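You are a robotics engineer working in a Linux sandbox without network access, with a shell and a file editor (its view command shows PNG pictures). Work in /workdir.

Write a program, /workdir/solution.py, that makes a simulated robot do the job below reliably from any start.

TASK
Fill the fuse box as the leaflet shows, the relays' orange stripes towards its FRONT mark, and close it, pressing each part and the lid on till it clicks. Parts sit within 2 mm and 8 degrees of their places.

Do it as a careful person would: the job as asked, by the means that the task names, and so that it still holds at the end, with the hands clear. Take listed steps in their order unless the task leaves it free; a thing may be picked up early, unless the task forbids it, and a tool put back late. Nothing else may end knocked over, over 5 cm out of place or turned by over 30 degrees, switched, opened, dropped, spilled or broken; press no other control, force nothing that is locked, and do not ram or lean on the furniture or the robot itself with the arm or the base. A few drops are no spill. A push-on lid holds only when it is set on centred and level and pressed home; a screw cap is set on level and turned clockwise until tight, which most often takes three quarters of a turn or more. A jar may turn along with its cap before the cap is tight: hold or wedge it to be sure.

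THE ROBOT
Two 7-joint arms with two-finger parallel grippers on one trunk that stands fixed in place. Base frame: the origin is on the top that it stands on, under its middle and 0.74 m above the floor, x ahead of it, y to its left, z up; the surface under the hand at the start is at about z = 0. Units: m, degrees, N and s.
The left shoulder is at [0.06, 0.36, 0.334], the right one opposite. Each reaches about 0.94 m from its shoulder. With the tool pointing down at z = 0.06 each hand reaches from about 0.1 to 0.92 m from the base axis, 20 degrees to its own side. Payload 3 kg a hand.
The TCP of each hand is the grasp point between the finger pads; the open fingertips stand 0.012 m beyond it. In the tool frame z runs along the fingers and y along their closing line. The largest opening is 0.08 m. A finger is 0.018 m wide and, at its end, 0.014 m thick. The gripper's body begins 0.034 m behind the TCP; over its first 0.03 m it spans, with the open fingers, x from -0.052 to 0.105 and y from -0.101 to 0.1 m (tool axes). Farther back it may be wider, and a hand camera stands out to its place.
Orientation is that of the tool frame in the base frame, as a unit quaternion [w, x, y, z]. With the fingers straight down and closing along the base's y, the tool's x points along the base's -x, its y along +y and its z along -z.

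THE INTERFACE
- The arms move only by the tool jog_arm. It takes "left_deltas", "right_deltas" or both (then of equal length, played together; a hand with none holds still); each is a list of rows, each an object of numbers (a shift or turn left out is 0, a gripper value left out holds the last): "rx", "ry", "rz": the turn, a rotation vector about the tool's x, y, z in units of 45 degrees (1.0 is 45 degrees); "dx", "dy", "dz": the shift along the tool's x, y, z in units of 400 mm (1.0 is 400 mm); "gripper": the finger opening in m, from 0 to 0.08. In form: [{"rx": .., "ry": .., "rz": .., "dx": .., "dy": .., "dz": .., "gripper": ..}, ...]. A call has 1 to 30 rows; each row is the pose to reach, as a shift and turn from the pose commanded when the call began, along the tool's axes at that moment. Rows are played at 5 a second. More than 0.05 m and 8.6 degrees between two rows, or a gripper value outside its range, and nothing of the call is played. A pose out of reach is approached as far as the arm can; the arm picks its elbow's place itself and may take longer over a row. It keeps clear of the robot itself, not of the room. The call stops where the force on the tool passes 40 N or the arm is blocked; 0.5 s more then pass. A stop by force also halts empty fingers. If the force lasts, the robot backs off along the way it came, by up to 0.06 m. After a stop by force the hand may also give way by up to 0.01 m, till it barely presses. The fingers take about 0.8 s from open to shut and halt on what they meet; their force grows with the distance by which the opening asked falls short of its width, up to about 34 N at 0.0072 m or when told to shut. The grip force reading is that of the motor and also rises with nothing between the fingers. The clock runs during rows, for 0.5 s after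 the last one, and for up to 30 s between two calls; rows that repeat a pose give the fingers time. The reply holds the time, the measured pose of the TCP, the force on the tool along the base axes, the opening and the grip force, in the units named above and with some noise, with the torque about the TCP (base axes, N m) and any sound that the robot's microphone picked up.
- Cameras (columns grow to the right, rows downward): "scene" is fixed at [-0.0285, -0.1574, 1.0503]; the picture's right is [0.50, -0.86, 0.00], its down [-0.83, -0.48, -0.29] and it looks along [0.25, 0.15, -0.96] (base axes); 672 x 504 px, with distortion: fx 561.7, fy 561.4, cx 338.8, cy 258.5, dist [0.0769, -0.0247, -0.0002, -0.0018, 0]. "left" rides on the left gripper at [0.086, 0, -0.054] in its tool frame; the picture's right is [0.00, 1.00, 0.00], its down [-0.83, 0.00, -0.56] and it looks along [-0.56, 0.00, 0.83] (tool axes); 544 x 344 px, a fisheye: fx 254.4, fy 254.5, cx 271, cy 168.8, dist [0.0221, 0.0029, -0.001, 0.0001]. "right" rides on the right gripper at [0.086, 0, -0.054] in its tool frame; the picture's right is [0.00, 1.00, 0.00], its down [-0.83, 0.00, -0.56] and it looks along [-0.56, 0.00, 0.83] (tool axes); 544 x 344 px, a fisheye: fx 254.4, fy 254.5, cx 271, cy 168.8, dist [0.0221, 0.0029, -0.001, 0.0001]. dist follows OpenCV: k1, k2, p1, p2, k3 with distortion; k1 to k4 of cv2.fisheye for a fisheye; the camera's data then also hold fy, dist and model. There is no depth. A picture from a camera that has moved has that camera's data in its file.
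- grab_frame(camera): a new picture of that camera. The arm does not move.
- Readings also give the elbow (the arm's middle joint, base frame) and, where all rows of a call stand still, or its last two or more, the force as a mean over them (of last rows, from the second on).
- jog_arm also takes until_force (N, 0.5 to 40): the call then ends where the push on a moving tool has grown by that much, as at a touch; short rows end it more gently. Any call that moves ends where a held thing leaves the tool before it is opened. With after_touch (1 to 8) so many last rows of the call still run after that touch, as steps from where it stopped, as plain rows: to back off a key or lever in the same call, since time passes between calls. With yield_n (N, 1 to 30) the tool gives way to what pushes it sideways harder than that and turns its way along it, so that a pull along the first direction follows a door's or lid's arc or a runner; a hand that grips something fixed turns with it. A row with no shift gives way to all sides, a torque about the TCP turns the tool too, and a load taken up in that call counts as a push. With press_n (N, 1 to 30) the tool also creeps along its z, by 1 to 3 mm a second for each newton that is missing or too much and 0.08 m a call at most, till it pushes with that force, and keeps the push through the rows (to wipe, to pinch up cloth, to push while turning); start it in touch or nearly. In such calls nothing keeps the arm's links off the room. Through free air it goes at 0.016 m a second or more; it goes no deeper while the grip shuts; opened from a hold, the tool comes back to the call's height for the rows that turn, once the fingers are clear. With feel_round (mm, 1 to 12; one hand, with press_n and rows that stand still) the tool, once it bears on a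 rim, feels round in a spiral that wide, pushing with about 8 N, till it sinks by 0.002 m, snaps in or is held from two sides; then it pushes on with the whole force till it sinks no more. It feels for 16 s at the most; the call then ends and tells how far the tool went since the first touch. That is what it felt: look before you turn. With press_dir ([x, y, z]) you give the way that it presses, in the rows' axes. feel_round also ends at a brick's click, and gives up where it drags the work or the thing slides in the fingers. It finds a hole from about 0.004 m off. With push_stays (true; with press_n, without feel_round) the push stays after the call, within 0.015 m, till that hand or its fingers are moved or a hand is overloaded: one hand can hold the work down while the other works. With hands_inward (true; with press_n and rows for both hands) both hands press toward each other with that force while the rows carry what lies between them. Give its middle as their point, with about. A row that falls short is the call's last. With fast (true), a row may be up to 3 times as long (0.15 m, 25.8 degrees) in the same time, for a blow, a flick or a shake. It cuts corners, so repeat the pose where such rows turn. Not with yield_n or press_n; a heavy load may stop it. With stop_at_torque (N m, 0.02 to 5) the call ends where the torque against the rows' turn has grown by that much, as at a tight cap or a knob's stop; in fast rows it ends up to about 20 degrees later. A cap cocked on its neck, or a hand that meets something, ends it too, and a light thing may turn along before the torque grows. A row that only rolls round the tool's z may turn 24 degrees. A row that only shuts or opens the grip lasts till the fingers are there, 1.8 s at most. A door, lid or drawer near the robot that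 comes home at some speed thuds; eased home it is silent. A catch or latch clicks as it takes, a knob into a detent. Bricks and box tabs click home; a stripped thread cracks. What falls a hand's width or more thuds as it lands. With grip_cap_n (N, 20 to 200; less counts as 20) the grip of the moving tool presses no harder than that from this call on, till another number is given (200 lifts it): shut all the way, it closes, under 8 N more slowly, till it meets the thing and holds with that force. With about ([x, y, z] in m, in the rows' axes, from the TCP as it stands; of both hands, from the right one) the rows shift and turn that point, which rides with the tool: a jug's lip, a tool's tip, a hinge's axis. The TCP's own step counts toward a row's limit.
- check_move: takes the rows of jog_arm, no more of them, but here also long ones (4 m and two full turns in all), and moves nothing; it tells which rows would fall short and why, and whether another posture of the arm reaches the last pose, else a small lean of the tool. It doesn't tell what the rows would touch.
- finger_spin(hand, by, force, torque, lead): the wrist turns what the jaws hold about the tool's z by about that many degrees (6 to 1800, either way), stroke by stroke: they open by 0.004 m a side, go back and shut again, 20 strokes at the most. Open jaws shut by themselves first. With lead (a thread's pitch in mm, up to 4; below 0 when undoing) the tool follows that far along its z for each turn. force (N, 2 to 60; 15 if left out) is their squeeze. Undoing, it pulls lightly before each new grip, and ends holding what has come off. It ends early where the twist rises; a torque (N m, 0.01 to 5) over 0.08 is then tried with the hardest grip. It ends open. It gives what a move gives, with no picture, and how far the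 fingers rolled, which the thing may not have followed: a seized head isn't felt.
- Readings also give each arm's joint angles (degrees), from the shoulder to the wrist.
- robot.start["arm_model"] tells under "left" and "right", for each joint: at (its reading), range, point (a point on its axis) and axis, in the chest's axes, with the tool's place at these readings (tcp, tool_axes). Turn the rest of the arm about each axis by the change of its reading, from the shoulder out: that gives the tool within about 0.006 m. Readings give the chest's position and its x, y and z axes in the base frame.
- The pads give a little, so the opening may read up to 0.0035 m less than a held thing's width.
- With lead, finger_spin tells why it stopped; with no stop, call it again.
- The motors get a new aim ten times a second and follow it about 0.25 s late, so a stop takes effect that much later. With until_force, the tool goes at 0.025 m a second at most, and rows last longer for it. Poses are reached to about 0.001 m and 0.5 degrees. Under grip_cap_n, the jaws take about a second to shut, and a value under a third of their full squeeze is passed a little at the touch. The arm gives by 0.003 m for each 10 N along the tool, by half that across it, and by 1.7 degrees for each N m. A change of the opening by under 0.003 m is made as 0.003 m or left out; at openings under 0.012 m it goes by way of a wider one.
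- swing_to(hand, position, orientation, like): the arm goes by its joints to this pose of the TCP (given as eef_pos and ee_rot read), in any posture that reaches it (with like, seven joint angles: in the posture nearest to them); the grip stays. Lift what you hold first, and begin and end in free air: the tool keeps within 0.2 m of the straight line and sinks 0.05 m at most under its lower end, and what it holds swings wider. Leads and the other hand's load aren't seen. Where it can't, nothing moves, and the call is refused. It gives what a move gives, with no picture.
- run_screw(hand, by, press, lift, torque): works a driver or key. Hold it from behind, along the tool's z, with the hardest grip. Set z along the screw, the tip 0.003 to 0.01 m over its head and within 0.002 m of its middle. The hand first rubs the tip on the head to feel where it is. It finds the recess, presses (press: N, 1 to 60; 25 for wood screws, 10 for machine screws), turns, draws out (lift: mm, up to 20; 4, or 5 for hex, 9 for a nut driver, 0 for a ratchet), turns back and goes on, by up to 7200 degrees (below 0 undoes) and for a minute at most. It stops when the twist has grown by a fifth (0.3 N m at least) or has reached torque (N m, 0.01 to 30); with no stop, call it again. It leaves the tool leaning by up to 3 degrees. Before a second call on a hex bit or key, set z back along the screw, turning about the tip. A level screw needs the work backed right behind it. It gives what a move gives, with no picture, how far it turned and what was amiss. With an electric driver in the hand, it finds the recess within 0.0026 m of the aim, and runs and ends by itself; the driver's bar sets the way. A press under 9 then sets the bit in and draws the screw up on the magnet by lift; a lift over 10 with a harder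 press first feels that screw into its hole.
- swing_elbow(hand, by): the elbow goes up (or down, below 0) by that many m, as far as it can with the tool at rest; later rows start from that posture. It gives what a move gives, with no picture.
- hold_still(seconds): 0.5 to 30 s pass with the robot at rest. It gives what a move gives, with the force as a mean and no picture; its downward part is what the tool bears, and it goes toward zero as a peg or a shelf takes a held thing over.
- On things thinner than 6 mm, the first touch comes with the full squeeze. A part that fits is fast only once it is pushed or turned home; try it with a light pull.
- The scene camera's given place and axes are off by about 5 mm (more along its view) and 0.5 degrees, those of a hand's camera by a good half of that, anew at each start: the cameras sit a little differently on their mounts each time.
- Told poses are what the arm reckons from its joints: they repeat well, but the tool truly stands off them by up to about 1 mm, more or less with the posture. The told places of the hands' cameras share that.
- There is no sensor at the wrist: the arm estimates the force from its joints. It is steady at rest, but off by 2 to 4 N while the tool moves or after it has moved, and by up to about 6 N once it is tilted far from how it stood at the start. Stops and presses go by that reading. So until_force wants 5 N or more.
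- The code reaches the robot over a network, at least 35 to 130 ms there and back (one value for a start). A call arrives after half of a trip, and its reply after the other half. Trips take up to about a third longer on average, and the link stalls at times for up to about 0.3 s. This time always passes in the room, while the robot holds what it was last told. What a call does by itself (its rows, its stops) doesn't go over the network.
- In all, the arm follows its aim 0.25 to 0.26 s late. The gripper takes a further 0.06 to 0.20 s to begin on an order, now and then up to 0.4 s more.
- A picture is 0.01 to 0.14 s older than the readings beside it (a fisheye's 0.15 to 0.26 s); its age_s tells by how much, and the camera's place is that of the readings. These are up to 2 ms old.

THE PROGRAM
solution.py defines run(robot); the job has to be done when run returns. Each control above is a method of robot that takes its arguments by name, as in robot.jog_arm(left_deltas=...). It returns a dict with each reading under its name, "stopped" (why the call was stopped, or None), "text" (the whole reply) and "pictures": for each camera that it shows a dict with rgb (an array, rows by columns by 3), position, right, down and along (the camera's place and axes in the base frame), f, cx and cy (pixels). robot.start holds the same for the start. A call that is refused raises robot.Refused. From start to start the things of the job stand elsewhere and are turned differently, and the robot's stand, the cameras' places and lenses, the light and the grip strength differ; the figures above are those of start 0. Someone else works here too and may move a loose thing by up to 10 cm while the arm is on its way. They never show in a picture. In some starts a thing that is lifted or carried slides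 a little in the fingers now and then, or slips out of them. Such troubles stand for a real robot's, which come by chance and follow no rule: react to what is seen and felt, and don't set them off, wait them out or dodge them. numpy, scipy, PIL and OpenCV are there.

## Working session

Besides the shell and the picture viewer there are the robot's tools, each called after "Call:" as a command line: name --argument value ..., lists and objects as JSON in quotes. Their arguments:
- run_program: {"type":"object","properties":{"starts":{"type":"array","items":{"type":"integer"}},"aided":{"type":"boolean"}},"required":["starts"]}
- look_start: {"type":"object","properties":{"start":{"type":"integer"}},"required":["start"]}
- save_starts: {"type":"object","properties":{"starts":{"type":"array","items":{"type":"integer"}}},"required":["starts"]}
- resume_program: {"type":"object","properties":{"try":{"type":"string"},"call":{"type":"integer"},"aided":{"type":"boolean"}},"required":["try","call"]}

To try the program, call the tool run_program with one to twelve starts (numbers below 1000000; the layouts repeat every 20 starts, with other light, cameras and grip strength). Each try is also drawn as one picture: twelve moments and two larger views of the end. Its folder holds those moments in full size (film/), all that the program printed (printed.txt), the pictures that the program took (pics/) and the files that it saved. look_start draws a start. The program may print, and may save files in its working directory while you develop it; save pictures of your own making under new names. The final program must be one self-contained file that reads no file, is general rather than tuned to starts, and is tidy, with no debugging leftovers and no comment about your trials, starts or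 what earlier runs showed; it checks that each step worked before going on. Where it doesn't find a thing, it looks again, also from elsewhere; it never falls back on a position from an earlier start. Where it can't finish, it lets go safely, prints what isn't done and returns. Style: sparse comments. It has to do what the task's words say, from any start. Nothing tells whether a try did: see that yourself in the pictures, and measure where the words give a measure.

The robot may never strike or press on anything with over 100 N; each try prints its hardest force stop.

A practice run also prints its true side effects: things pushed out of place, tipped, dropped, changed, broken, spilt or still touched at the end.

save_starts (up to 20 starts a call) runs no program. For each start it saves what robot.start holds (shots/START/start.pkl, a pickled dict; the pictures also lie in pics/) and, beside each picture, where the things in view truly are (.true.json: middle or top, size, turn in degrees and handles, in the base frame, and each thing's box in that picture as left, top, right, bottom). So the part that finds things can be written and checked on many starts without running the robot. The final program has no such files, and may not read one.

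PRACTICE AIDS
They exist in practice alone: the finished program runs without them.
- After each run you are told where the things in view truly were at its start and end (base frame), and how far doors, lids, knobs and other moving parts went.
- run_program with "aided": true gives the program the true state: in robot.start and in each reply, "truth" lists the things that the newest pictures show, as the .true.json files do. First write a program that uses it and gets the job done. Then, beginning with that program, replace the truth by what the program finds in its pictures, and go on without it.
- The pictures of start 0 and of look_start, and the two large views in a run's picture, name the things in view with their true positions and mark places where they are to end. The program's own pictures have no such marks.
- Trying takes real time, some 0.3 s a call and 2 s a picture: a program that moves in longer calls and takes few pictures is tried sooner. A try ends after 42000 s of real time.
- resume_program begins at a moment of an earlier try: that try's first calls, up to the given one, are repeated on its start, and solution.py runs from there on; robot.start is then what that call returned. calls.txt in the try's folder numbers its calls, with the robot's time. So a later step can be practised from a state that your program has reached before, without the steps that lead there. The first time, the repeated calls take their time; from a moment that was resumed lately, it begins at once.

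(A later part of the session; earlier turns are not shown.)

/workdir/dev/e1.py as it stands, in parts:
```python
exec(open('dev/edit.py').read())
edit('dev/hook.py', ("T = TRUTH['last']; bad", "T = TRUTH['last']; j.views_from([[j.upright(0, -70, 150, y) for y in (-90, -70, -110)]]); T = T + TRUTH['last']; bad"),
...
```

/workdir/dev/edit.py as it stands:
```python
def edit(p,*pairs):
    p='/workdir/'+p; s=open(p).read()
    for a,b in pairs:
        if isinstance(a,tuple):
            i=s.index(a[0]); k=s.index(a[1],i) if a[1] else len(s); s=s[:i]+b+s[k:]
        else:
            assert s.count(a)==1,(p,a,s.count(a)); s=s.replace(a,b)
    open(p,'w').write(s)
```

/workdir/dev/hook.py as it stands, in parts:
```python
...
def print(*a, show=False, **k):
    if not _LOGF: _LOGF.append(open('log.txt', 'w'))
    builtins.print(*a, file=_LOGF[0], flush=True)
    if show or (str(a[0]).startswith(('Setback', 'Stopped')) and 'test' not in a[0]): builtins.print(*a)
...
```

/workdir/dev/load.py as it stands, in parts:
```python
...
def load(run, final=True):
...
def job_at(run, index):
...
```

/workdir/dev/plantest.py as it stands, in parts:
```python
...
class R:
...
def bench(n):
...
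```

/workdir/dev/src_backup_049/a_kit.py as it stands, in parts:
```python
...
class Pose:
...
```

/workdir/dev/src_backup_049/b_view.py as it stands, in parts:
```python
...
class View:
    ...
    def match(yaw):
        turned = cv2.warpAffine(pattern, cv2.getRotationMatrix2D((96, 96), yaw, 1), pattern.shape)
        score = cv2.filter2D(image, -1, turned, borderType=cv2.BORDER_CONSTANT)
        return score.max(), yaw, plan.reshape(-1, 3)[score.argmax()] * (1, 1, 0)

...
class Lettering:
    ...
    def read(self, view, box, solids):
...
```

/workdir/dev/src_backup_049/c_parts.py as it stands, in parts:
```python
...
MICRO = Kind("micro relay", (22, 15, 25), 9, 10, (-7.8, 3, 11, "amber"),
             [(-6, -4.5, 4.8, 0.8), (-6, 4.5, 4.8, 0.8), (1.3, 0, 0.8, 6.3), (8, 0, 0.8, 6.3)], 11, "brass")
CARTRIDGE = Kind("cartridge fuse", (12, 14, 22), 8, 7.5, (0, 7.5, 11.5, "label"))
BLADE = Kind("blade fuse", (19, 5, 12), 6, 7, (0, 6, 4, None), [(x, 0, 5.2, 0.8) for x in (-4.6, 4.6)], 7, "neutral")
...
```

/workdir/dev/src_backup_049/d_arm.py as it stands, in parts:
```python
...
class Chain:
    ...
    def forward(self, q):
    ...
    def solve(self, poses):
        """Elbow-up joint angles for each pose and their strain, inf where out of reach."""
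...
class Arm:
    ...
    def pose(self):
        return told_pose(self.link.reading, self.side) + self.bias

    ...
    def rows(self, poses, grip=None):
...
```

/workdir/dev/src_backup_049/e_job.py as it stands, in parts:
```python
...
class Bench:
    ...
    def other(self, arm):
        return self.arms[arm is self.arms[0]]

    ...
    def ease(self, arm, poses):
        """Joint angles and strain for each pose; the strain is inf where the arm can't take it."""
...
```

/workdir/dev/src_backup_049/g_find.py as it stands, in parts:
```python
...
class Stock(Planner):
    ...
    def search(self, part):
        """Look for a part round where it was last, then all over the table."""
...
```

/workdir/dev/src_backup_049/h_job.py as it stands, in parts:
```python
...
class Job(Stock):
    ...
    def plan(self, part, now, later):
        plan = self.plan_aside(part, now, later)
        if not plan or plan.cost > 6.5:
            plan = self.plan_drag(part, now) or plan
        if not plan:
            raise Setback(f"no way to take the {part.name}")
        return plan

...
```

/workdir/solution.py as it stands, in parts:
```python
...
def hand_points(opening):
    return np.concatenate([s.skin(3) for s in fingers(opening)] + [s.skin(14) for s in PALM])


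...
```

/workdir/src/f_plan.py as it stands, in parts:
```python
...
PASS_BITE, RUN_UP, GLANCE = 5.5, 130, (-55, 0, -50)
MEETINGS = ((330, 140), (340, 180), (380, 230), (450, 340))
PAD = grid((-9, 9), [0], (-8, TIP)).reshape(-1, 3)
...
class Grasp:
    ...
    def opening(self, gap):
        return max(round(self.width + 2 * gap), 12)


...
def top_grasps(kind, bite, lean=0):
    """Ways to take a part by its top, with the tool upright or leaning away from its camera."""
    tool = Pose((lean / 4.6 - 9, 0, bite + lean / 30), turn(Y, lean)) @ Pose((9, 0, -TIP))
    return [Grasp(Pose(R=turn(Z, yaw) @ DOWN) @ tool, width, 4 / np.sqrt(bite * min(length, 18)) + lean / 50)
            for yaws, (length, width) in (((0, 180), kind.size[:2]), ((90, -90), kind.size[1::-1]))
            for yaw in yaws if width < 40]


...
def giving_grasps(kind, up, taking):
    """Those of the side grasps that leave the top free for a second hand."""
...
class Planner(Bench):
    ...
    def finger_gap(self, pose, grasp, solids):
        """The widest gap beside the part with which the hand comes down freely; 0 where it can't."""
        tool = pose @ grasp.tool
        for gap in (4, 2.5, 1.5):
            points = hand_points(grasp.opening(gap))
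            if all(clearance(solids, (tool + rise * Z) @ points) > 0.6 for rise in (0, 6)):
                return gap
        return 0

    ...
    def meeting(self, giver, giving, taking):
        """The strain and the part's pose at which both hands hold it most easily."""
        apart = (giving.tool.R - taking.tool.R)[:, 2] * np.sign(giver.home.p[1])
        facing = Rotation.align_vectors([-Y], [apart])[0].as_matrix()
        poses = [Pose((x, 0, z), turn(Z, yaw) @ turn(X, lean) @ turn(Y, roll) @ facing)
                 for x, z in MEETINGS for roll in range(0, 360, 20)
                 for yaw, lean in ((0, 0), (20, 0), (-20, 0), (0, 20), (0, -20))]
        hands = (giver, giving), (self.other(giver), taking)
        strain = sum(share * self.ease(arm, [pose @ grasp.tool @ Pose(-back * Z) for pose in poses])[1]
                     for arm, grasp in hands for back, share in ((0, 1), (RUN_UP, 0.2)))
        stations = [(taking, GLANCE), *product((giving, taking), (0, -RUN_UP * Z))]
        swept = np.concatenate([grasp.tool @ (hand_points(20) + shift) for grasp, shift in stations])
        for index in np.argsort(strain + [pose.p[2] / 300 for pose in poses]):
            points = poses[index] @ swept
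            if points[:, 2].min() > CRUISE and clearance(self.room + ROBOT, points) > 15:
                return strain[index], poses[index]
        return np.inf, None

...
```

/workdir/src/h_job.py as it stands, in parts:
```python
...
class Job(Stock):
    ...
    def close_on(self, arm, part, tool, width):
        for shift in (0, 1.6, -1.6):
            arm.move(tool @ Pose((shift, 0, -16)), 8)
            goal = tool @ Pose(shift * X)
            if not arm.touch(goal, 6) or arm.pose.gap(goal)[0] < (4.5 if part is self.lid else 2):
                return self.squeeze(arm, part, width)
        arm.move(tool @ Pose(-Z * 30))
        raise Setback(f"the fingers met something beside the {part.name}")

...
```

```bash
cd /workdir && cat > /tmp/ho.py <<'E'
exec(open('/workdir/dev/load.py').read())
for d in sorted(glob.glob('runs/049*')+glob.glob('runs/046*')+glob.glob('runs/05*')):
    if not os.path.exists(d+'/log.pkl'): continue
    j=job_at(d[5:],0); L=open(d+'/log.txt').read().split('\n'); on=False
    wall=j.kit.p[1]-615; print(d,'wall y %.0f'%wall)
    for l in L:
        if l.startswith('CHECK'):
            if 'hand_over' in l: on=True; rows={'l':[],'r':[]}
            elif on and 'regrip' not in l:
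                on=False
                print('  ',*['%s: elbow y %4d..%4d zmin %d J4max %d J2min %d'%(s,min(r[0][1] for r in v),max(r[0][1] for r in v),min(r[0][2] for r in v),max(r[1][3] for r in v),min(r[1][1] for r in v)) for s,v in rows.items() if v])
        m=re.match(r'\s+\d+ \d+s ([lr]) \w+ .*J\[([^\]]*)\]',l)
        if on and m:
            q=np.array(m[2].split(),float); a=j.arms[m[1]=='l']
            rows[m[1]].append((a.chain.forward(np.radians(q)[None])[2][0,3],q))
E
python /tmp/ho.py
```

```text
runs/046_start444 wall y -674
   l: elbow y  257.. 329 zmin 592 J4max 138 J2min 0 r: elbow y -360..-111 zmin 442 J4max 130 J2min 0
   l: elbow y  265.. 359 zmin 614 J4max 139 J2min 0 r: elbow y -331..-150 zmin 489 J4max 117 J2min -1
   l: elbow y   60.. 359 zmin 392 J4max 130 J2min 0 r: elbow y -330..-147 zmin 489 J4max 117 J2min 0
   l: elbow y  266.. 341 zmin 582 J4max 139 J2min -9 r: elbow y -360..-328 zmin 648 J4max 171 J2min -3
   l: elbow y  251.. 342 zmin 581 J4max 138 J2min -8 r: elbow y -360..-205 zmin 552 J4max 125 J2min -1
   l: elbow y  266.. 343 zmin 582 J4max 139 J2min -9 r: elbow y -374..-328 zmin 645 J4max 162 J2min -2
runs/046_start445 wall y -624
   l: elbow y  307.. 353 zmin 620 J4max 156 J2min -10 r: elbow y -362.. -69 zmin 438 J4max 123 J2min -10
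   l: elbow y  288.. 348 zmin 612 J4max 152 J2min -7 r: elbow y -368..-101 zmin 437 J4max 135 J2min -10
   l: elbow y  102.. 361 zmin 495 J4max 133 J2min -10 r: elbow y -339..-150 zmin 523 J4max 131 J2min 3
   l: elbow y  268.. 356 zmin 606 J4max 152 J2min 2 r: elbow y -361..-335 zmin 635 J4max 151 J2min -10
runs/049_start452 wall y -624
   l: elbow y  259.. 361 zmin 619 J4max 144 J2min -2 r: elbow y -342..-124 zmin 473 J4max 122 J2min 0
   l: elbow y  312.. 359 zmin 626 J4max 147 J2min -2 r: elbow y -343..-120 zmin 458 J4max 120 J2min -1
   l: elbow y  252.. 339 zmin 592 J4max 143 J2min 0 r: elbow y -359..-134 zmin 489 J4max 125 J2min -1
runs/049_start458 wall y -525
   l: elbow y  158.. 377 zmin 539 J4max 146 J2min -22 r: elbow y -355.. -96 zmin 437 J4max 148 J2min 5
   l: elbow y  327.. 359 zmin 630 J4max 150 J2min -1 r: elbow y -341.. -83 zmin 370 J4max 122 J2min 0
runs/049_start459 wall y -725
   l: elbow y  242.. 340 zmin 589 J4max 141 J2min 3 r: elbow y -359..-170 zmin 570 J4max 134 J2min -9
   l: elbow y  242.. 340 zmin 589 J4max 141 J2min 3 r: elbow y -359..-219 zmin 572 J4max 134 J2min -9
runs/049_start462 wall y -575
   l: elbow y  200.. 365 zmin 595 J4max 143 J2min -19 r: elbow y -346..-288 zmin 639 J4max 150 J2min -10
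runs/050_start481 wall y -625
   l: elbow y  135.. 360 zmin 528 J4max 156 J2min -14 r: elbow y -376..-113 zmin 538 J4max 157 J2min -14
   l: elbow y  303.. 361 zmin 641 J4max 158 J2min -9 r: elbow y -373.. -99 zmin 480 J4max 154 J2min -18
   l: elbow y  269.. 349 zmin 605 J4max 155 J2min -14 r: elbow y -360..-196 zmin 552 J4max 156 J2min -19
runs/050_start482 wall y -575
   l: elbow y  199.. 361 zmin 595 J4max 148 J2min -18 r: elbow y -337.. -82 zmin 464 J4max 146 J2min -3
   l: elbow y  302.. 478 zmin 609 J4max 164 J2min -27 r: elbow y -380.. -75 zmin 460 J4max 154 J2min -18
runs/050_start496 wall y -575
   l: elbow y  289.. 371 zmin 609 J4max 156 J2min -15 r: elbow y -360..-119 zmin 428 J4max 157 J2min -14
   l: elbow y  148.. 359 zmin 547 J4max 135 J2min 0 r: elbow y -280..-280 zmin 645 J4max 141 J2min 3
   r: elbow y -486.. -44 zmin 362 J4max 160 J2min -76
   l: elbow y  294.. 345 zmin 602 J4max 158 J2min -18 r: elbow y -360..-129 zmin 445 J4max 159 J2min -22
   l: elbow y  304.. 359 zmin 616 J4max 156 J2min -7 r: elbow y -353.. -99 zmin 409 J4max 154 J2min -18
   l: elbow y  308.. 361 zmin 602 J4max 153 J2min -18 r: elbow y -361..-151 zmin 509 J4max 156 J2min -6
runs/050_start498 wall y -526
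   l: elbow y  160.. 360 zmin 542 J4max 162 J2min -2 r: elbow y -350..-225 zmin 574 J4max 162 J2min 9
   l: elbow y  323.. 358 zmin 622 J4max 155 J2min -2 r: elbow y -337.. -78 zmin 377 J4max 144 J2min -10
```

```bash
cd /workdir && python - <<'E'
exec(open('dev/edit.py').read())
edit('src/f_plan.py',
(('        hands = (giver, giving), (self.other(giver), taking)','        stations = '),
'''        strain, dislike = 0, np.array([pose.p[2] / 200 for pose in poses])
        for (arm, grasp), back in product(((giver, giving), (self.other(giver), taking)), (0, RUN_UP)):
            q, more = self.ease(arm, [pose @ grasp.tool @ Pose(-back * Z) for pose in poses])
            strain += more * (0.2 if back else 1)
            # The elbow of an arm that leans back or is folded tight drifts sideways.
            dislike += 2 * np.maximum(-q[:, 1], 0) + 2 * np.maximum(q[:, 3] - np.radians(145), 0)
'''),
('strain + [pose.p[2] / 300 for pose in poses]','strain + dislike'),
('MEETINGS = ((330, 140), (340, 180), (380, 230), (450, 340))','MEETINGS = ((360, 140), (370, 180), (400, 220), (450, 300))'))
E
cat > /tmp/meet.py <<'E'
import sys; sys.argv=sys.argv[:1]
__name__='x'
exec(open('/workdir/dev/plantest.py').read())
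for n in (2,10):
    b=bench(n)
    for kind,up in ((BLADE,(0,1,0)),(BLADE,(0,0,-1)),(BLADE,(1,0,0)),(CARTRIDGE,(1,0,0)),(CARTRIDGE,(0,0,-1)),(MICRO,(0,1,0))):
        for taking in top_grasps(kind,PASS_BITE):
            al=giving_grasps(kind,up,taking)
            for alike in al[::7]:
                if not alike: continue
                g=alike[0]; t=time.time(); s,pose=b.meeting(b.arms[0],g,taking)
                row=[]
                if pose:
                    for a,q in zip(b.arms,(g,taking)):
                        J=np.degrees(a.chain.solve([pose@q.tool,pose@q.tool@Pose(-RUN_UP*Z)])[0]).round()
                        row.append('tilt%3d J2 %s J4 %s'%(np.degrees(np.arccos(-(pose@q.tool).R[2,2])),J[:,1],J[:,3]))
                print(n,kind.name[:5],taking.width,g.width,'%3d'%np.degrees(np.arccos(g.tool.R[:,2]@taking.tool.R[:,2])),'%.1f'%s,pose and pose.p,*row,'%.1fs'%(time.time()-t),flush=True)
E
timeout 550 python /tmp/meet.py
```

```text
2 blade 5.0 19.0  90 0.1 [370.   0. 180.] tilt 57 J2 [8. 1.] J4 [141. 137.] tilt 57 J2 [8. 2.] J4 [139. 135.] 0.3s
2 blade 5.0 19.0  90 0.0 [370.   0. 180.] tilt 57 J2 [8. 1.] J4 [141. 137.] tilt 57 J2 [8. 2.] J4 [139. 135.] 0.3s
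2 blade 19.0 19.0  90 0.0 [370.   0. 180.] tilt 57 J2 [8. 1.] J4 [141. 137.] tilt 57 J2 [8. 2.] J4 [139. 135.] 0.3s
2 blade 19.0 19.0  90 0.0 [370.   0. 180.] tilt 57 J2 [8. 1.] J4 [141. 137.] tilt 57 J2 [8. 2.] J4 [139. 135.] 0.3s
2 blade 5.0 19.0 180 0.0 [450.   0. 300.] tilt 90 J2 [ 1. -3.] J4 [146. 150.] tilt 90 J2 [ 2. -3.] J4 [145. 150.] 0.3s
2 blade 5.0 19.0 165 0.0 [450.   0. 300.] tilt 84 J2 [ 0. -4.] J4 [144. 146.] tilt 84 J2 [ 1. -3.] J4 [142. 145.] 0.3s
2 blade 5.0 5.0 165 0.0 [450.   0. 300.] tilt 96 J2 [5. 6.] J4 [144. 147.] tilt 96 J2 [6. 6.] J4 [143. 146.] 0.3s
2 blade 5.0 19.0 180 0.0 [450.   0. 300.] tilt 89 J2 [ 1. -3.] J4 [146. 150.] tilt 90 J2 [ 2. -3.] J4 [145. 150.] 0.3s
2 blade 5.0 19.0 165 0.0 [450.   0. 300.] tilt 88 J2 [3. 2.] J4 [143. 144.] tilt 88 J2 [4. 2.] J4 [140. 142.] 0.3s
2 blade 5.0 5.0 165 0.0 [450.   0. 300.] tilt 84 J2 [ 0. -4.] J4 [143. 146.] tilt 84 J2 [ 1. -4.] J4 [142. 146.] 0.3s
2 blade 19.0 19.0 180 0.0 [450.   0. 300.] tilt 90 J2 [ 1. -3.] J4 [146. 150.] tilt 90 J2 [ 2. -3.] J4 [145. 150.] 0.3s
2 blade 19.0 19.0 165 0.0 [450.   0. 300.] tilt 97 J2 [4. 5.] J4 [145. 147.] tilt 97 J2 [6. 6.] J4 [143. 146.] 0.3s
2 blade 19.0 5.0 165 0.1 [450.   0. 300.] tilt 85 J2 [ 2. -1.] J4 [143. 144.] tilt 85 J2 [ 3. -1.] J4 [141. 144.] 0.6s
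2 blade 19.0 19.0 180 0.0 [450.   0. 300.] tilt 90 J2 [ 1. -3.] J4 [146. 150.] tilt 90 J2 [ 2. -3.] J4 [145. 150.] 0.6s
2 blade 19.0 19.0 165 0.0 [450.   0. 300.] tilt 93 J2 [4. 5.] J4 [143. 144.] tilt 93 J2 [6. 6.] J4 [141. 143.] 0.6s
2 blade 19.0 5.0 165 0.1 [450.   0. 300.] tilt 85 J2 [ 2. -1.] J4 [143. 144.] tilt 85 J2 [ 3. -1.] J4 [141. 144.] 0.6s
2 blade 5.0 5.0 105 0.0 [370.   0. 180.] tilt 59 J2 [ 5. -4.] J4 [146. 146.] tilt 59 J2 [ 6. -4.] J4 [144. 144.] 0.3s
2 blade 5.0 5.0  90 0.0 [370.   0. 180.] tilt 32 J2 [  1. -12.] J4 [144. 140.] tilt 68 J2 [8. 1.] J4 [145. 146.] 0.3s
2 blade 19.0 5.0 105 0.0 [370.   0. 180.] tilt 59 J2 [ 5. -5.] J4 [146. 146.] tilt 59 J2 [ 6. -4.] J4 [144. 144.] 0.3s
2 blade 19.0 5.0 105 0.2 [400.   0. 220.] tilt 59 J2 [ 3. -5.] J4 [142. 140.] tilt 59 J2 [ 3. -4.] J4 [140. 138.] 0.3s
2 cartr 14.0 14.0 105 0.0 [370.   0. 180.] tilt 59 J2 [ 5. -5.] J4 [146. 146.] tilt 59 J2 [ 6. -4.] J4 [144. 144.] 0.3s
2 cartr 14.0 14.0  90 0.0 [360.   0. 140.] tilt 50 J2 [ 8. -6.] J4 [146. 149.] tilt 50 J2 [ 8. -6.] J4 [144. 147.] 0.4s
2 cartr 12.0 14.0  90 0.0 [360.   0. 140.] tilt 50 J2 [ 8. -6.] J4 [146. 149.] tilt 50 J2 [ 8. -6.] J4 [144. 147.] 0.5s
2 cartr 12.0 14.0  90 0.0 [370.   0. 180.] tilt 68 J2 [9. 2.] J4 [146. 147.] tilt 32 J2 [  2. -10.] J4 [142. 138.] 0.3s
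2 cartr 14.0 12.0 180 0.0 [450.   0. 300.] tilt 90 J2 [ 1. -3.] J4 [146. 150.] tilt 90 J2 [ 2. -3.] J4 [145. 150.] 0.3s
2 cartr 14.0 12.0 165 0.0 [450.   0. 300.] tilt 84 J2 [ 0. -4.] J4 [143. 146.] tilt 84 J2 [ 1. -3.] J4 [142. 145.] 0.3s
2 cartr 14.0 14.0 150 0.0 [400.   0. 220.] tilt 77 J2 [ 5. -1.] J4 [148. 151.] tilt 77 J2 [ 6. -1.] J4 [146. 150.] 0.3s
2 cartr 14.0 12.0 180 0.0 [450.   0. 300.] tilt 89 J2 [ 1. -3.] J4 [146. 150.] tilt 90 J2 [ 2. -3.] J4 [145. 150.] 0.3s
2 cartr 14.0 12.0 165 0.0 [450.   0. 300.] tilt 88 J2 [3. 2.] J4 [142. 143.] tilt 88 J2 [4. 2.] J4 [140. 142.] 0.3s
2 cartr 14.0 14.0 150 0.0 [400.   0. 220.] tilt 81 J2 [8. 5.] J4 [146. 147.] tilt 81 J2 [9. 5.] J4 [144. 146.] 0.3s
2 cartr 12.0 12.0 180 0.0 [450.   0. 300.] tilt 90 J2 [ 1. -3.] J4 [146. 150.] tilt 90 J2 [ 2. -3.] J4 [145. 150.] 0.3s
2 cartr 12.0 12.0 165 0.0 [450.   0. 300.] tilt 97 J2 [5. 5.] J4 [144. 147.] tilt 97 J2 [6. 6.] J4 [143. 146.] 0.3s
2 cartr 12.0 14.0 150 0.0 [400.   0. 220.] tilt 77 J2 [ 5. -1.] J4 [148. 151.] tilt 77 J2 [ 6. -1.] J4 [146. 150.] 0.3s
2 cartr 12.0 12.0 180 0.0 [450.   0. 300.] tilt 90 J2 [ 1. -3.] J4 [146. 150.] tilt 90 J2 [ 2. -3.] J4 [145. 150.] 0.3s
2 cartr 12.0 12.0 165 0.0 [400.   0. 220.] tilt 93 J2 [12. 13.] J4 [148. 149.] tilt 93 J2 [14. 14.] J4 [146. 148.] 0.3s
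2 cartr 12.0 14.0 150 0.4 [370.   0. 180.] tilt 81 J2 [12.  8.] J4 [149. 150.] tilt 81 J2 [13.  8.] J4 [147. 149.] 0.3s
2 micro 15.0 22.0  90 0.1 [370.   0. 180.] tilt 57 J2 [7. 1.] J4 [141. 137.] tilt 57 J2 [8. 2.] J4 [139. 135.] 0.3s
2 micro 15.0 22.0  90 0.0 [370.   0. 180.] tilt 57 J2 [7. 1.] J4 [141. 137.] tilt 57 J2 [8. 2.] J4 [139. 135.] 0.3s
2 micro 22.0 22.0  90 0.0 [370.   0. 180.] tilt 57 J2 [8. 1.] J4 [141. 137.] tilt 57 J2 [8. 2.] J4 [139. 135.] 0.3s
2 micro 22.0 22.0  90 0.0 [370.   0. 180.] tilt 57 J2 [8. 1.] J4 [141. 137.] tilt 57 J2 [8. 2.] J4 [139. 135.] 0.3s
10 blade 5.0 19.0  90 0.0 [370.   0. 180.] tilt 69 J2 [16. 16.] J4 [135. 126.] tilt 69 J2 [17. 17.] J4 [133. 124.] 0.4s
10 blade 5.0 19.0  90 0.0 [370.   0. 180.] tilt 57 J2 [8. 1.] J4 [141. 137.] tilt 57 J2 [8. 2.] J4 [139. 135.] 0.3s
10 blade 19.0 19.0  90 0.0 [370.   0. 180.] tilt 57 J2 [8. 1.] J4 [141. 137.] tilt 57 J2 [8. 2.] J4 [139. 135.] 0.3s
10 blade 19.0 19.0  90 0.0 [370.   0. 180.] tilt 57 J2 [8. 1.] J4 [141. 137.] tilt 57 J2 [8. 2.] J4 [139. 135.] 0.3s
10 blade 5.0 19.0 180 0.0 [450.   0. 300.] tilt 90 J2 [ 1. -3.] J4 [146. 150.] tilt 90 J2 [ 2. -3.] J4 [145. 150.] 0.3s
10 blade 5.0 19.0 165 0.0 [450.   0. 300.] tilt 88 J2 [3. 2.] J4 [142. 144.] tilt 88 J2 [4. 2.] J4 [140. 142.] 0.3s
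10 blade 5.0 5.0 165 0.0 [450.   0. 300.] tilt 96 J2 [5. 6.] J4 [144. 147.] tilt 96 J2 [6. 6.] J4 [143. 146.] 0.3s
10 blade 5.0 19.0 180 0.0 [450.   0. 300.] tilt 90 J2 [ 1. -3.] J4 [146. 150.] tilt 90 J2 [ 2. -3.] J4 [145. 150.] 0.3s
10 blade 5.0 19.0 165 0.0 [450.   0. 300.] tilt 88 J2 [3. 2.] J4 [142. 144.] tilt 88 J2 [4. 2.] J4 [141. 143.] 0.3s
10 blade 5.0 5.0 165 0.0 [450.   0. 300.] tilt 96 J2 [5. 6.] J4 [144. 147.] tilt 96 J2 [6. 6.] J4 [143. 146.] 0.3s
10 blade 19.0 19.0 180 0.0 [450.   0. 300.] tilt 90 J2 [ 1. -3.] J4 [146. 150.] tilt 90 J2 [ 2. -3.] J4 [145. 150.] 0.3s
10 blade 19.0 19.0 165 0.0 [450.   0. 300.] tilt 97 J2 [4. 5.] J4 [145. 147.] tilt 97 J2 [6. 6.] J4 [143. 147.] 0.3s
10 blade 19.0 5.0 165 0.0 [450.   0. 300.] tilt 96 J2 [5. 6.] J4 [144. 147.] tilt 96 J2 [6. 6.] J4 [143. 146.] 0.3s
10 blade 19.0 19.0 180 0.0 [450.   0. 300.] tilt 89 J2 [ 1. -3.] J4 [146. 150.] tilt 90 J2 [ 2. -3.] J4 [145. 150.] 0.3s
10 blade 19.0 19.0 165 0.0 [450.   0. 300.] tilt 88 J2 [3. 2.] J4 [142. 144.] tilt 88 J2 [4. 2.] J4 [141. 142.] 0.3s
10 blade 19.0 5.0 165 0.1 [450.   0. 300.] tilt 85 J2 [ 2. -1.] J4 [143. 144.] tilt 85 J2 [ 2. -1.] J4 [141. 144.] 0.3s
10 blade 5.0 5.0 105 0.0 [370.   0. 180.] tilt 68 J2 [12.  9.] J4 [141. 136.] tilt 68 J2 [12.  9.] J4 [138. 134.] 0.3s
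10 blade 5.0 5.0  90 0.0 [370.   0. 180.] tilt 59 J2 [10.  5.] J4 [140. 134.] tilt 59 J2 [10.  6.] J4 [138. 132.] 0.3s
10 blade 19.0 5.0 105 0.0 [370.   0. 180.] tilt 68 J2 [12.  9.] J4 [141. 136.] tilt 68 J2 [12.  9.] J4 [138. 134.] 0.3s
10 blade 19.0 5.0 105 0.0 [370.   0. 180.] tilt 79 J2 [19. 21.] J4 [136. 127.] tilt 79 J2 [20. 22.] J4 [133. 125.] 0.3s
10 cartr 14.0 14.0 105 0.0 [370.   0. 180.] tilt 85 J2 [21. 24.] J4 [138. 131.] tilt 51 J2 [8. 2.] J4 [138. 132.] 0.3s
10 cartr 14.0 14.0  90 0.0 [370.   0. 180.] tilt 59 J2 [10.  5.] J4 [140. 134.] tilt 59 J2 [10.  6.] J4 [138. 132.] 0.3s
10 cartr 12.0 14.0  90 0.0 [370.   0. 180.] tilt 59 J2 [10.  5.] J4 [140. 134.] tilt 59 J2 [10.  6.] J4 [138. 132.] 0.3s
10 cartr 12.0 14.0  90 0.0 [370.   0. 180.] tilt 76 J2 [17. 17.] J4 [138. 133.] tilt 44 J2 [8. 2.] J4 [136. 128.] 0.3s
10 cartr 14.0 12.0 180 0.0 [450.   0. 300.] tilt 90 J2 [ 1. -3.] J4 [146. 150.] tilt 90 J2 [ 2. -3.] J4 [145. 150.] 0.3s
10 cartr 14.0 12.0 165 0.0 [400.   0. 220.] tilt 91 J2 [11. 11.] J4 [148. 149.] tilt 91 J2 [12. 12.] J4 [146. 148.] 0.3s
10 cartr 14.0 14.0 150 0.0 [400.   0. 220.] tilt 81 J2 [8. 5.] J4 [146. 147.] tilt 81 J2 [9. 5.] J4 [144. 146.] 0.3s
10 cartr 14.0 12.0 180 0.0 [450.   0. 300.] tilt 90 J2 [ 1. -3.] J4 [146. 150.] tilt 90 J2 [ 2. -3.] J4 [145. 150.] 0.3s
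10 cartr 14.0 12.0 165 0.0 [400.   0. 220.] tilt 91 J2 [11. 11.] J4 [148. 149.] tilt 91 J2 [12. 12.] J4 [146. 148.] 0.3s
10 cartr 14.0 14.0 150 0.0 [400.   0. 220.] tilt 81 J2 [8. 5.] J4 [146. 147.] tilt 81 J2 [9. 5.] J4 [144. 146.] 0.3s
10 cartr 12.0 12.0 180 0.0 [450.   0. 300.] tilt 90 J2 [ 1. -3.] J4 [146. 150.] tilt 90 J2 [ 2. -3.] J4 [145. 150.] 0.3s
10 cartr 12.0 12.0 165 0.0 [450.   0. 300.] tilt 97 J2 [5. 5.] J4 [144. 147.] tilt 97 J2 [6. 6.] J4 [143. 147.] 0.3s
10 cartr 12.0 14.0 150 0.0 [400.   0. 220.] tilt 81 J2 [8. 5.] J4 [146. 147.] tilt 81 J2 [9. 5.] J4 [144. 146.] 0.3s
10 cartr 12.0 12.0 180 0.0 [450.   0. 300.] tilt 89 J2 [ 1. -3.] J4 [146. 150.] tilt 90 J2 [ 2. -3.] J4 [145. 150.] 0.3s
10 cartr 12.0 12.0 165 0.0 [400.   0. 220.] tilt 91 J2 [11. 11.] J4 [148. 149.] tilt 91 J2 [12. 12.] J4 [146. 148.] 0.3s
10 cartr 12.0 14.0 150 0.2 [400.   0. 220.] tilt 86 J2 [11. 11.] J4 [145. 144.] tilt 86 J2 [12. 11.] J4 [143. 142.] 0.3s
10 micro 15.0 22.0  90 0.0 [370.   0. 180.] tilt 69 J2 [16. 16.] J4 [135. 126.] tilt 69 J2 [17. 17.] J4 [133. 124.] 0.3s
10 micro 15.0 22.0  90 0.0 [370.   0. 180.] tilt 57 J2 [8. 1.] J4 [141. 137.] tilt 57 J2 [8. 2.] J4 [139. 135.] 0.3s
10 micro 22.0 22.0  90 0.0 [370.   0. 180.] tilt 57 J2 [8. 1.] J4 [141. 137.] tilt 57 J2 [8. 2.] J4 [139. 135.] 0.3s
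10 micro 22.0 22.0  90 0.0 [370.   0. 180.] tilt 57 J2 [8. 1.] J4 [141. 137.] tilt 57 J2 [8. 2.] J4 [139. 135.] 0.3s
```

```bash
cd /workdir && sed -i 's|pose.p\[2\] / 200 for|pose.p[2] / 140 for|' src/f_plan.py; sed -n '128,140p;218,230p;308,316p;1023,1036p' runs/050_start496/log.txt | cut -c1-170; echo; sed -n 176,185p runs/050_start481/log.txt | cut -c1-170
```

```text
  139 291s l jog4 p[381.4 -87.8  56.9] r[ 0.1  0.  -2.1] F[0 1 1] w27.3 J[ 55  28  -1 126   1  26  52]  
  140 view 29
first 0.82
measure green blade fuse flat q0.81 rough [ 0.   0.4 -0. ] [0.  0.  0.6] fine [ 0.3  0.3 -0. ] [-0.  -0.  -0.1]
ends green blade fuse 0/0.81 26/0.51
  141 293s l jog4 p[381.2 -88.   41.3] r[ 0.1  0.  -2.1] F[0 0 0] w27.3 J[ 55  30  -1 125   1  24  52]  
  142 295s l jog11 p[382.2 -88.1  36.4] r[ 0.1  0.  -2.6] F[0 0 1] w27.3 J[ 55  31  -1 125   1  24  51] stopped in row 6 (left hand): the force on the tool changed by as 
  143 296s l jog2 p[380.1 -86.4  41. ] r[ 0.1  0.  -2.2] F[0 0 0] w27.3 J[ 55  30  -1 126   1  24  52]  
  144 298s l jog11 p[380.4 -86.6  36.7] r[ 0.1  0.  -2.2] F[0 0 1] w27.3 J[ 55  31  -1 126   1  24  52] stopped in row 6 (left hand): the force on the tool changed by as 
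  145 299s l jog2 p[382.9 -87.5  41.1] r[ 0.1  0.  -2.2] F[-1  1 -1] w27.3 J[ 55  30  -1 125   1  24  52]  
  146 301s l jog11 p[382.9 -87.7  36.7] r[ 0.1  0.  -2.2] F[0 0 0] w27.3 J[ 55  31  -1 125   1  24  52] stopped in row 6 (left hand): the force on the tool changed by as 
  147 302s l jog2 p[382.1 -86.4  55.5] r[-0.3 -0.2 -2.6] F[-1  0 -3] w27.3 J[ 55  28   0 126   1  25  51]  
Setback: the fingers met something beside the green blade fuse.
  219 460s l jog4 p[375.  -87.3  58.5] r[  0.4  -0.4 -92.1] F[0 0 1] w27.6 J[ 36  29  17 127 -19  27 -24]  
  220 view 43
first 0.80
measure green blade fuse flat q0.86 rough [-0.2  0.3  0. ] [-0.   0.  -0.3] fine [-0.5  0.2  0. ] [-0.   0.  -0.9]
ends green blade fuse 0/0.86 0/0.50
  221 463s l jog3 p[374.8 -86.5  42. ] r[  0.3  -0.3 -92.9] F[-1  1  1] w27.6 J[ 37  31  16 126 -20  25 -24]  
  222 466s l jog11 p[375.1 -87.   25.3] r[  0.4  -0.3 -92.9] F[2 1 1] w27.6 J[ 38  34  15 125 -21  24 -23]  
  223 467s l jog2 p[374.9 -86.2  25.5] r[  0.3  -0.3 -92.9] F[2 0 0] w17.8 J[ 38  33  15 125 -21  23 -23]  
held [-0.87  9.5  11.37] [   0.01  127.27 -127.27]
  224 469s l jog9 p[375.1 -86.5  37.9] r[  0.3  -0.3 -92.9] F[ 0  0 -1] w17.8 J[ 37  32  16 126 -21  25 -24]  
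  225 471s l jog6 p[374.6 -87.   90.3] r[  0.3  -0.3 -92.9] F[-2  0 -2] w17.8 J[ 34  24  19 128 -17  30 -26]  
  REFUSED a part slipped out of the fingers
Setback: a part slipped out of the fingers.
  300 view 57
first 0.84
measure blue blade fuse flat q0.92 rough [ 0.1 -0.7  0. ] [-0.  -0.  -0.3] fine [ 0.2 -0.5  0. ] [-0.   0.   0.1]
ends blue blade fuse 0/0.92 0/0.51
  301 647s l jog4 p[ 313.  -156.5   43.1] r[  -0.6    0.5 -153.3] F[-1  0  1] w26.6 J[ 66  33  -2 120   2  28 -91]  
  302 650s l jog11 p[ 312.5 -156.4   27.5] r[  -0.6    0.5 -153.3] F[0 0 1] w26.6 J[ 65  35  -1 120   2  26 -91]  
  303 651s l jog2 p[ 312.5 -156.5   27.9] r[  -0.6    0.5 -153.3] F[0 1 2] w11.2 J[ 65  35  -1 120   2  26 -91]  
  304 653s l jog2 p[ 312.3 -156.3   26.7] r[  -0.6    0.5 -153.3] F[0 1 2] w27.3 J[ 65  35  -1 120   2  26 -91]  
Setback: the fingers did not close on the blue blade fuse.
  845 1638s l jog4 p[ 311.  -221.7   57.7] r[  -0.     0.2 -178.9] F[1 1 1] w26.9 J[  54   39   13  107  -14   36 -103]  
  846 view 116
first 0.72
measure red blade fuse flat q0.82 rough [ 1.1 -0.6 -0. ] [-0.  -0.   1.5] fine [ 1.4 -0.2 -0. ] [-0.   0.   0.5]
ends red blade fuse 0/0.82 43/0.68
  847 1641s l jog4 p[ 311.4 -222.    41.4] r[   0.4   -0.5 -178.3] F[1 1 1] w26.9 J[  54   41   13  107  -15   34 -102]  
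  848 1644s l jog11 p[ 311.8 -221.5   25.6] r[   0.4   -0.5 -178.3] F[1 1 0] w26.9 J[  54   43   12  106  -16   33 -102]  
  849 1646s l jog2 p[ 311.8 -221.5   25.7] r[   0.4   -0.5 -178.3] F[1 1 1] w17.8 J[  54   43   12  106  -16   33 -102]  
held [-16.56  -0.    11.54] [69.12 69.12 69.39]
  850 1648s l jog9 p[ 312.2 -222.3   37.3] r[   0.4   -0.4 -178.2] F[0 0 1] w17.8 J[  54   41   13  106  -16   34 -102]  
CHECK 48 hand_over call 850
  851 1650s l jog6 p[ 311.6 -221.4   89.8] r[   0.4   -0.5 -178.3] F[ 0  2 -1] w17.8 J[  54   35   14  108  -13   38 -103]  
  REFUSED a part slipped out of the fingers
Setback: a part slipped out of the fingers.

  178 395s l jog4 p[ 312.3 -143.    58.2] r[   0.4    0.1 -105.1] F[-1  0  3] w28.1 J[ 61  29   2 124  -3  28 -40]  
  179 view 36
first 0.81
measure green blade fuse flat q0.86 rough [ 0.9 -0.2  0. ] [-0.   0.  -0.6] fine [0.8 0.2 0. ] [-0.   0.   1.4]
ends green blade fuse 0/0.86 0/0.40
  180 398s l jog4 p[ 313.5 -143.    43. ] r[   0.3    0.1 -103.8] F[-1  0  1] w28.1 J[ 61  32   2 123  -3  26 -38]  
  181 401s l jog11 p[ 313.3 -143.    26.9] r[   0.4    0.1 -103.8] F[0 0 3] w28.1 J[ 61  34   2 122  -3  24 -38]  
  182 403s l jog2 p[ 313.2 -143.4   27.7] r[   0.4    0.3 -103.8] F[-1  0  4] w11.2 J[ 61  34   2 122  -3  24 -38]  
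  183 404s l jog2 p[ 313.4 -143.2   26.5] r[   0.4    0.3 -103.8] F[0 0 1] w27.1 J[ 61  34   2 122  -3  24 -38]  
Setback: the fingers did not close on the green blade fuse.
```

```bash
cd /workdir && cat > /tmp/zs.py <<'E'
import glob,re,os,numpy as np
rows=[]
for d in sorted(glob.glob('runs/04[2-9]*')+glob.glob('runs/05*')):
    if not os.path.exists(d+'/log.txt'): continue
    L=open(d+'/log.txt').read().split('\n'); R={}
    for i,l in enumerate(L):
        if l.startswith('PLAN'): plan=l
        if l.startswith('held') and 'jog11' in L[i-2] and 'stopped' not in L[i-2] and ' fit ' in plan:
            P=[np.array(re.search(r'p\[([^\]]*)\]',x)[1].split(),float) for x in L[i-3:i]]
            r=np.array(re.search(r'r\[([^\]]*)\]',L[i-2])[1].split(),float)
            if abs(r[:2]).max()<2: R.setdefault((plan.split()[2],),[]).append([P[0][2]-16,P[1][2],P[2][2],*(P[1]-P[0])[:2]])
    for k,v in R.items():
        v=np.array(v)
        if len(v)>=3:
            v[:,:3]-=np.median(v[:,:3]); rows+=[x for x in v if abs(x[:3]).max()<3]
rows=np.array(rows); print(len(rows),rows.mean(0),rows.std(0)); print(np.corrcoef(rows[:,:3].T)); print((rows[:,1]-rows[:,0]).std(),(rows[:,2]-rows[:,0]).std(),(rows[:,2]-rows[:,1]).std())
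E
python /tmp/zs.py; grep -h "did not close" -B3 runs/04[2-9]*/log.txt | grep -v "^--" | cut -c1-110 | awk 'NR%4==2||NR%4==0'
```

```text
331 [-0.02386707  0.01087613  0.04138973  0.06978852 -0.02900302] [0.66340796 0.7021242  0.68207069 0.35645911 0.34833038]
[[1.         0.83806289 0.84618494]
 [0.83806289 1.         0.95770535]
 [0.84618494 0.95770535 1.        ]]
0.390330455599607 0.37356150349692174 0.20226670712737266
  285 599s l jog2 p[382.    4.5 306.5] r[ -36.7  -44.1 -150.4] F[ 2 -2  2] w0.0 J[  58  -11  -21  139   47   5
SETBACK the fingers did not close on the black cube relay
  1054 1933s l jog2 p[333.  -93.1  32.2] r[  2.4   3.1 -92.5] F[-1  0  2] w0.0 J[ 67  30  -8 127   5  26 -37] 
SETBACK the fingers did not close on the green blade fuse
  607 1055s r jog2 p[504.3 249.5  37.4] r[ -0.1  -0.1 -30.1] F[0 2 1] w0.0 J[59 60 -7 68  8 52 80]  
Setback: the fingers did not close on the orange blade fuse.
  644 1129s r jog2 p[499.3 241.4  26.2] r[  0.1  -0.1 -31.3] F[2 1 1] w11.6 J[ 48  60   8  72 -10  49  90] sto
Setback: the fingers did not close on the orange blade fuse.
  686 1203s r jog2 p[508.4 243.8  26.9] r[ -4.7 -14.5 -33.7] F[0 2 2] w11.6 J[ 54  62   4  68 -23  53 104]  
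Setback: the fingers did not close on the orange blade fuse.
  725 1276s r jog2 p[509.3 243.4  26.6] r[  0.    0.2 -25.1] F[0 2 5] w11.6 J[ 46  62  10  68 -12  51  84]  
Setback: the fingers did not close on the orange blade fuse.
  763 1347s r jog2 p[507.8 246.9  26.5] r[ -0.1   0.2 -25.4] F[1 1 3] w11.6 J[ 46  62  11  67 -12  52  84]  
Setback: the fingers did not close on the orange blade fuse.
  802 1418s r jog2 p[505.8 251.3  26.4] r[ -0.2  -0.2 -25.5] F[0 4 5] w11.6 J[ 47  63  10  66 -12  52  85]  
Setback: the fingers did not close on the orange blade fuse.
  841 1489s r jog2 p[506.3 253.5  26.5] r[ -0.2  -0.1 -26.3] F[1 1 2] w11.6 J[ 47  63  11  66 -13  53  86]  
Setback: the fingers did not close on the orange blade fuse.
  874 1554s l jog2 p[508.3 254.1  27.1] r[  0.1   0.2 -24.8] F[-4  0  3] w11.6 J[  4  24   7 142 -12  14  -2] 
Setback: the fingers did not close on the orange blade fuse.
  911 1624s l jog2 p[509.4 256.9  27.2] r[  0.2  -0.1 -25.4] F[-3 -1  2] w11.6 J[ 16  24  -2 143   3  13 -15] 
Setback: the fingers did not close on the orange blade fuse.
  953 1704s r jog2 p[507.4 260.3  26.1] r[  0.1  -0.1 -23.9] F[0 2 2] w11.6 J[ 46  65  12  63 -14  54  84]  
Setback: the fingers did not close on the orange blade fuse.
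  819 1594s l jog11 p[ 290.8 -215.5   26. ] r[ -0.1   0.  -89.6] F[ 2 -2  1] w26.9 J[ 64  40   4 110  -5  30 -
  821 1596s l jog2 p[ 290.9 -215.9   25.5] r[ -0.1   0.1 -89.6] F[ 1 -2  1] w27.2 J[ 64  40   4 109  -5  30 -1
```

```bash
cd /workdir && python - <<'E'
exec(open('dev/edit.py').read())
edit('src/h_job.py',
('''            goal = tool @ Pose(shift * X)
''','''            arm.aim, goal = arm.pose, tool @ Pose(shift * X)
'''))
edit('src/f_plan.py',
('''        for gap in (4, 2.5, 1.5):
            points = hand_points(grasp.opening(gap))
''','''        for gap, spare in ((4, 1.5), (2.5, 0), (1.5, 0)):
            points = hand_points(grasp.opening(gap + spare))
'''))
E
grep -h "^offer" runs/04[59]*/log.txt runs/05*/log.txt | awk '{print $2,$3}' | sort | uniq -c; grep -h "^RESULT" runs/04[59]*/log.txt runs/05*/log.txt | awk '{n=gsub(/ t-?[0-9]/,""); print $3,n,$NF}' | sort | uniq -c; ./build.sh final; python -m pyflakes solution.py 2>/dev/null; wc solution.py; awk 'length>120' solution.py; (timeout 500 python -u dev/plantest.py 2 9 > /tmp/p1.txt 2>&1 &) ; timeout 500 python -u dev/plantest.py 12 7 14; cat /tmp/p1.txt
```

```text
      3 (-1.6, 0)
    200 (0, 0)
      7 (1.6, 0)
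     42 blade 1 HOME
     17 blade 2 HOME
     12 blade 3 HOME
      1 blade 4 HOME
      2 blade 5 HOME
     50 cartridge 1 HOME
      1 cartridge 6 HOME
     33 cube 1 HOME
      5 lid 1 HOME
      4 lid 6 HOME
     33 micro 1 HOME
 1947 11771 95928 solution.py
12 yellow blade aside 6.3 l op22/19 gc1.02 yaw-20 tilt0 tip12.8 [175. 185.  14.] 34s
12 blue blade f aside 5.9 l op22/19 gc0.80 yaw-104 tilt0 tip12.8 [175. 235.  14.] 12s
12 blue blade f pass 3.6 l op27/19 gc1.27 yaw45 tilt0 tip12.8 w5 z180 tilts [57, 57] 1s
12 yellow blade pass 3.6 l op27/19 gc1.27 yaw39 tilt0 tip12.8 w5 z180 tilts [57, 57] 1s
12 blue blade f aside 5.9 l op27/19 gc1.02 yaw-89 tilt0 tip12.8 [175. 160.  14.] 10s
12 blue blade f pass 3.6 r op27/19 gc1.27 yaw60 tilt0 tip12.8 w5 z180 tilts [57, 57] 1s
12 r0.9 r0.9 r0.9 r0.9 r0.9 l0.9 r1.0 l1.0 l1.0 l1.0 l1.0 l1.2 l1.0 l1.0 l1.0 l1.0 r0.8
7 green cartri pass 2.1 l op22/14 gc0.56 yaw-161 tilt0 tip19.0 w12 z140 tilts [54, 54] 3s
7 pink cartrid pass 2.1 l op22/14 gc0.56 yaw-122 tilt0 tip19.0 w12 z140 tilts [54, 54] 7s
7 r0.9 r0.9 r0.9 r0.9 r0.9 r0.9 l1.0 l1.0 l1.0 r1.1 r1.2 l1.2 l1.0 l1.0 l1.0 l1.0 l1.0 l0.8
14 blue blade f drag 0.8 l op12/0 gc0.80 yaw-179 tilt20 tip17.0 [24. 24.  0.] 49s
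14 blue blade f pass 4.1 r op22/19 gc1.27 yaw118 tilt0 tip12.8 w5 z180 tilts [57, 57] 1s
14 r0.9 r0.9 r0.9 r0.9 r1.0 l0.9 l1.0 l1.0 l1.0 l1.0 l1.0 l1.0 l1.0 l1.0 l1.0 l1.0 l1.0 l1.0 l0.8
2 red blade fu drag 0.3 l op12/0 gc0.33 yaw-149 tilt0 tip17.0 [ 21. -12.   0.] 60s
2 black cube r aside 3.0 r op36/28 gc0.53 yaw-179 tilt30 tip23.0 [175. 210.  36.] 10s
2 pink cartrid pass 2.2 l op22/14 gc0.54 yaw-93 tilt0 tip19.0 w14 z140 tilts [54, 54] 6s
2 red blade fu fit 3.0 l op13/5 gc0.98 yaw0 tilt30 tip25.5 1s
2 orange blade fit 3.5 r op27/19 gc1.33 yaw90 tilt30 tip25.5 1s
2 red blade fu aside 5.9 l op27/19 gc0.72 yaw133 tilt0 tip12.8 [175. 160.  15.] 15s
2 red blade fu pass 4.1 l op27/19 gc1.27 yaw43 tilt0 tip12.8 w5 z180 tilts [57, 57] 2s
2 r0.9 r0.9 l1.2 r1.6 r2.4 r1.0 r1.0 r1.4 l1.1 l1.1 r2.4 l2.2 l1.5 l2.2 l2.2 r1.6
9 orange blade pass 2.7 l op27/19 gc0.85 yaw-93 tilt0 tip7.0 w5 z300 tilts [90, 90] 11s
9 r1.0 r0.9 r0.9 r0.9 r1.0 l1.0 r1.0 l1.0 l1.0 l1.0 l1.0 l1.7 l1.3 l1.0 l1.3 l1.0 l1.0 l1.1 r0.8
```

```bash
cd /workdir && grep "^RESULT.*\(lid\|t.* t.* t.* t\)" runs/04[59]*/log.txt runs/05*/log.txt | cut -c1-200; grep -A14 "^insert black lid" runs/050_start496/log.txt | cut -c1-200
```

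```text
runs/045_start430/log.txt:RESULT yellow cartridge fuse right f0.1 t0.0 t0.2 t-0.1 t-0.1 t0.0 t0.1 e0.1 HOME
runs/045_start430/log.txt:RESULT blue blade fuse right f6.3 t2.9 t2.3 t0.2* e0.2 HOME
runs/045_start430/log.txt:RESULT orange blade fuse right f5.8 t2.9 t2.3 t0.2* e0.2 HOME
runs/045_start430/log.txt:RESULT black lid right f0.5 t0.4* e0.4 HOME
runs/045_start436/log.txt:RESULT black lid right f1.7 t1.6* t1.6* t1.5* t1.5* t1.6* t1.8* e1.8 HOME
runs/049_start452/log.txt:RESULT red blade fuse left f3.8 t2.5 t2.3 t0.4* e0.4 HOME
runs/049_start452/log.txt:RESULT green blade fuse left f5.9 t5.3 t2.7 t0.1* e0.1 HOME
runs/049_start452/log.txt:RESULT black lid left f1.6 t1.5* t1.5* t1.4* t1.4* t1.6* t1.3* e1.3 HOME
runs/049_start458/log.txt:RESULT red blade fuse right f6.0 t2.6 t2.1 t1.9 t0.0* e0.0 HOME
runs/049_start458/log.txt:RESULT green blade fuse right f5.6 t2.3 t2.0 t0.4* e0.4 HOME
runs/049_start458/log.txt:RESULT brown blade fuse left f6.0 t2.2 t1.9 t0.1* e0.1 HOME
runs/049_start458/log.txt:RESULT blue blade fuse left f5.8 t2.5 t2.1 t0.4* e0.4 HOME
runs/049_start458/log.txt:RESULT black lid right f0.6 t0.6* e0.6 HOME
runs/049_start459/log.txt:RESULT black lid left f1.6 t1.6* t1.6* t1.6* t1.6* t1.4* t1.4* e1.4 HOME
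runs/050_start481/log.txt:RESULT yellow blade fuse right f5.9 t2.4 t2.4 t0.1* e0.1 HOME
runs/050_start481/log.txt:RESULT black lid left f0.5 t0.4* e0.4 HOME
runs/050_start482/log.txt:RESULT blue blade fuse right f5.1 t3.8 t3.9 t4.1 t4.0 t0.3* e0.3 HOME
runs/050_start482/log.txt:RESULT green blade fuse left f3.5 t2.5 t2.4 t0.5* e0.5 HOME
runs/050_start482/log.txt:RESULT black lid right f0.5 t0.4* e0.4 HOME
runs/050_start496/log.txt:RESULT red blade fuse right f5.6 t2.5 t1.9 t0.2* e0.2 HOME
runs/050_start496/log.txt:RESULT green blade fuse right f6.0 t2.3 t2.2 t0.2* e0.2 HOME
runs/050_start496/log.txt:RESULT black lid right f0.4 t0.4* e0.4 HOME
runs/050_start498/log.txt:RESULT red blade fuse right f5.9 t1.4 t2.5 t2.2 t1.9 t0.2* e0.2 HOME
runs/050_start498/log.txt:RESULT green blade fuse right f3.4 t3.5 t2.1 t0.1* e0.1 HOME
runs/050_start498/log.txt:RESULT black lid right f1.5 t1.5* t1.5* t1.5* t1.5* t1.5* t1.5* e1.5 HOME
insert black lid right labels 24 [ 0.02  0.22 -0.42] [-0.29 -0.32 -0.42] [-0.   -0.02 -0.09]
slide 1.4
  1182 2295s r jog2 p[305.8  39.9  95.8] r[-0.5  0.3 90.2] F[-1 -2 -1] w13.6 J[ 27  16  29 142 -19  25 -18]  
  1183 2297s r jog7 p[306.2  40.   87.6] r[-0.3  0.1 90.2] F[-1 -3  6] w13.6 J[ 27  17  28 142 -20  24 -17]  
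offer (0, 0) 0.9
  1184 2299s r jog6 p[305.6  40.   86.3] r[-0.4  0.  90.2] F[-2 -4 20] w13.6 J[ 28  17  28 142 -21  24 -17]  ['heard: snap']
pressed -0.4 True
  1185 2301s r jog7 p[305.7  39.4 104.1] r[-0.3  0.  90.2] F[ 0 -1 -1] w20.6 J[ 26  14  30 143 -17  26 -19]  
  1186 2302s r jog2 p[305.6  39.4 104. ] r[-0.3  0.  90.2] F[ 0 -1  0] w0.0 J[ 26  14  30 143 -17  26 -19]  
  1187 2304s r jog2 p[305.7  39.4 104.1] r[-0.3  0.  90.2] F[ 0 -1  0] w0.0 J[ 26  14  30 143 -17  26 -19]  
  1188 2306s r jog7 p[306.1  39.7  96.2] r[-0.3 -0.1 90.2] F[-1 -3  8] w0.0 J[ 26  16  29 143 -19  25 -18]  
  1189 2307s r jog6 p[306.1  39.7  96.2] r[-0.3 -0.4 90.2] F[-1 -4 28] w0.0 J[ 26  16  29 143 -19  24 -18]  
RESULT black lid right f0.4 t0.4* e0.4 HOME
  1190 2308s r jog2 p[305.9  40.1 108.6] r[-0.3  0.  90.2] F[ 0 -2 -1] w0.0 J[ 25  14  31 143 -16  26 -20]  
  1192 2312s r jog11 p[494.8 -53.8 200.3] r[-4.7  0.1 56.6] F[-3  0  0] w0.0 J[ 16   9  21 129 -11  44 -13]  
```

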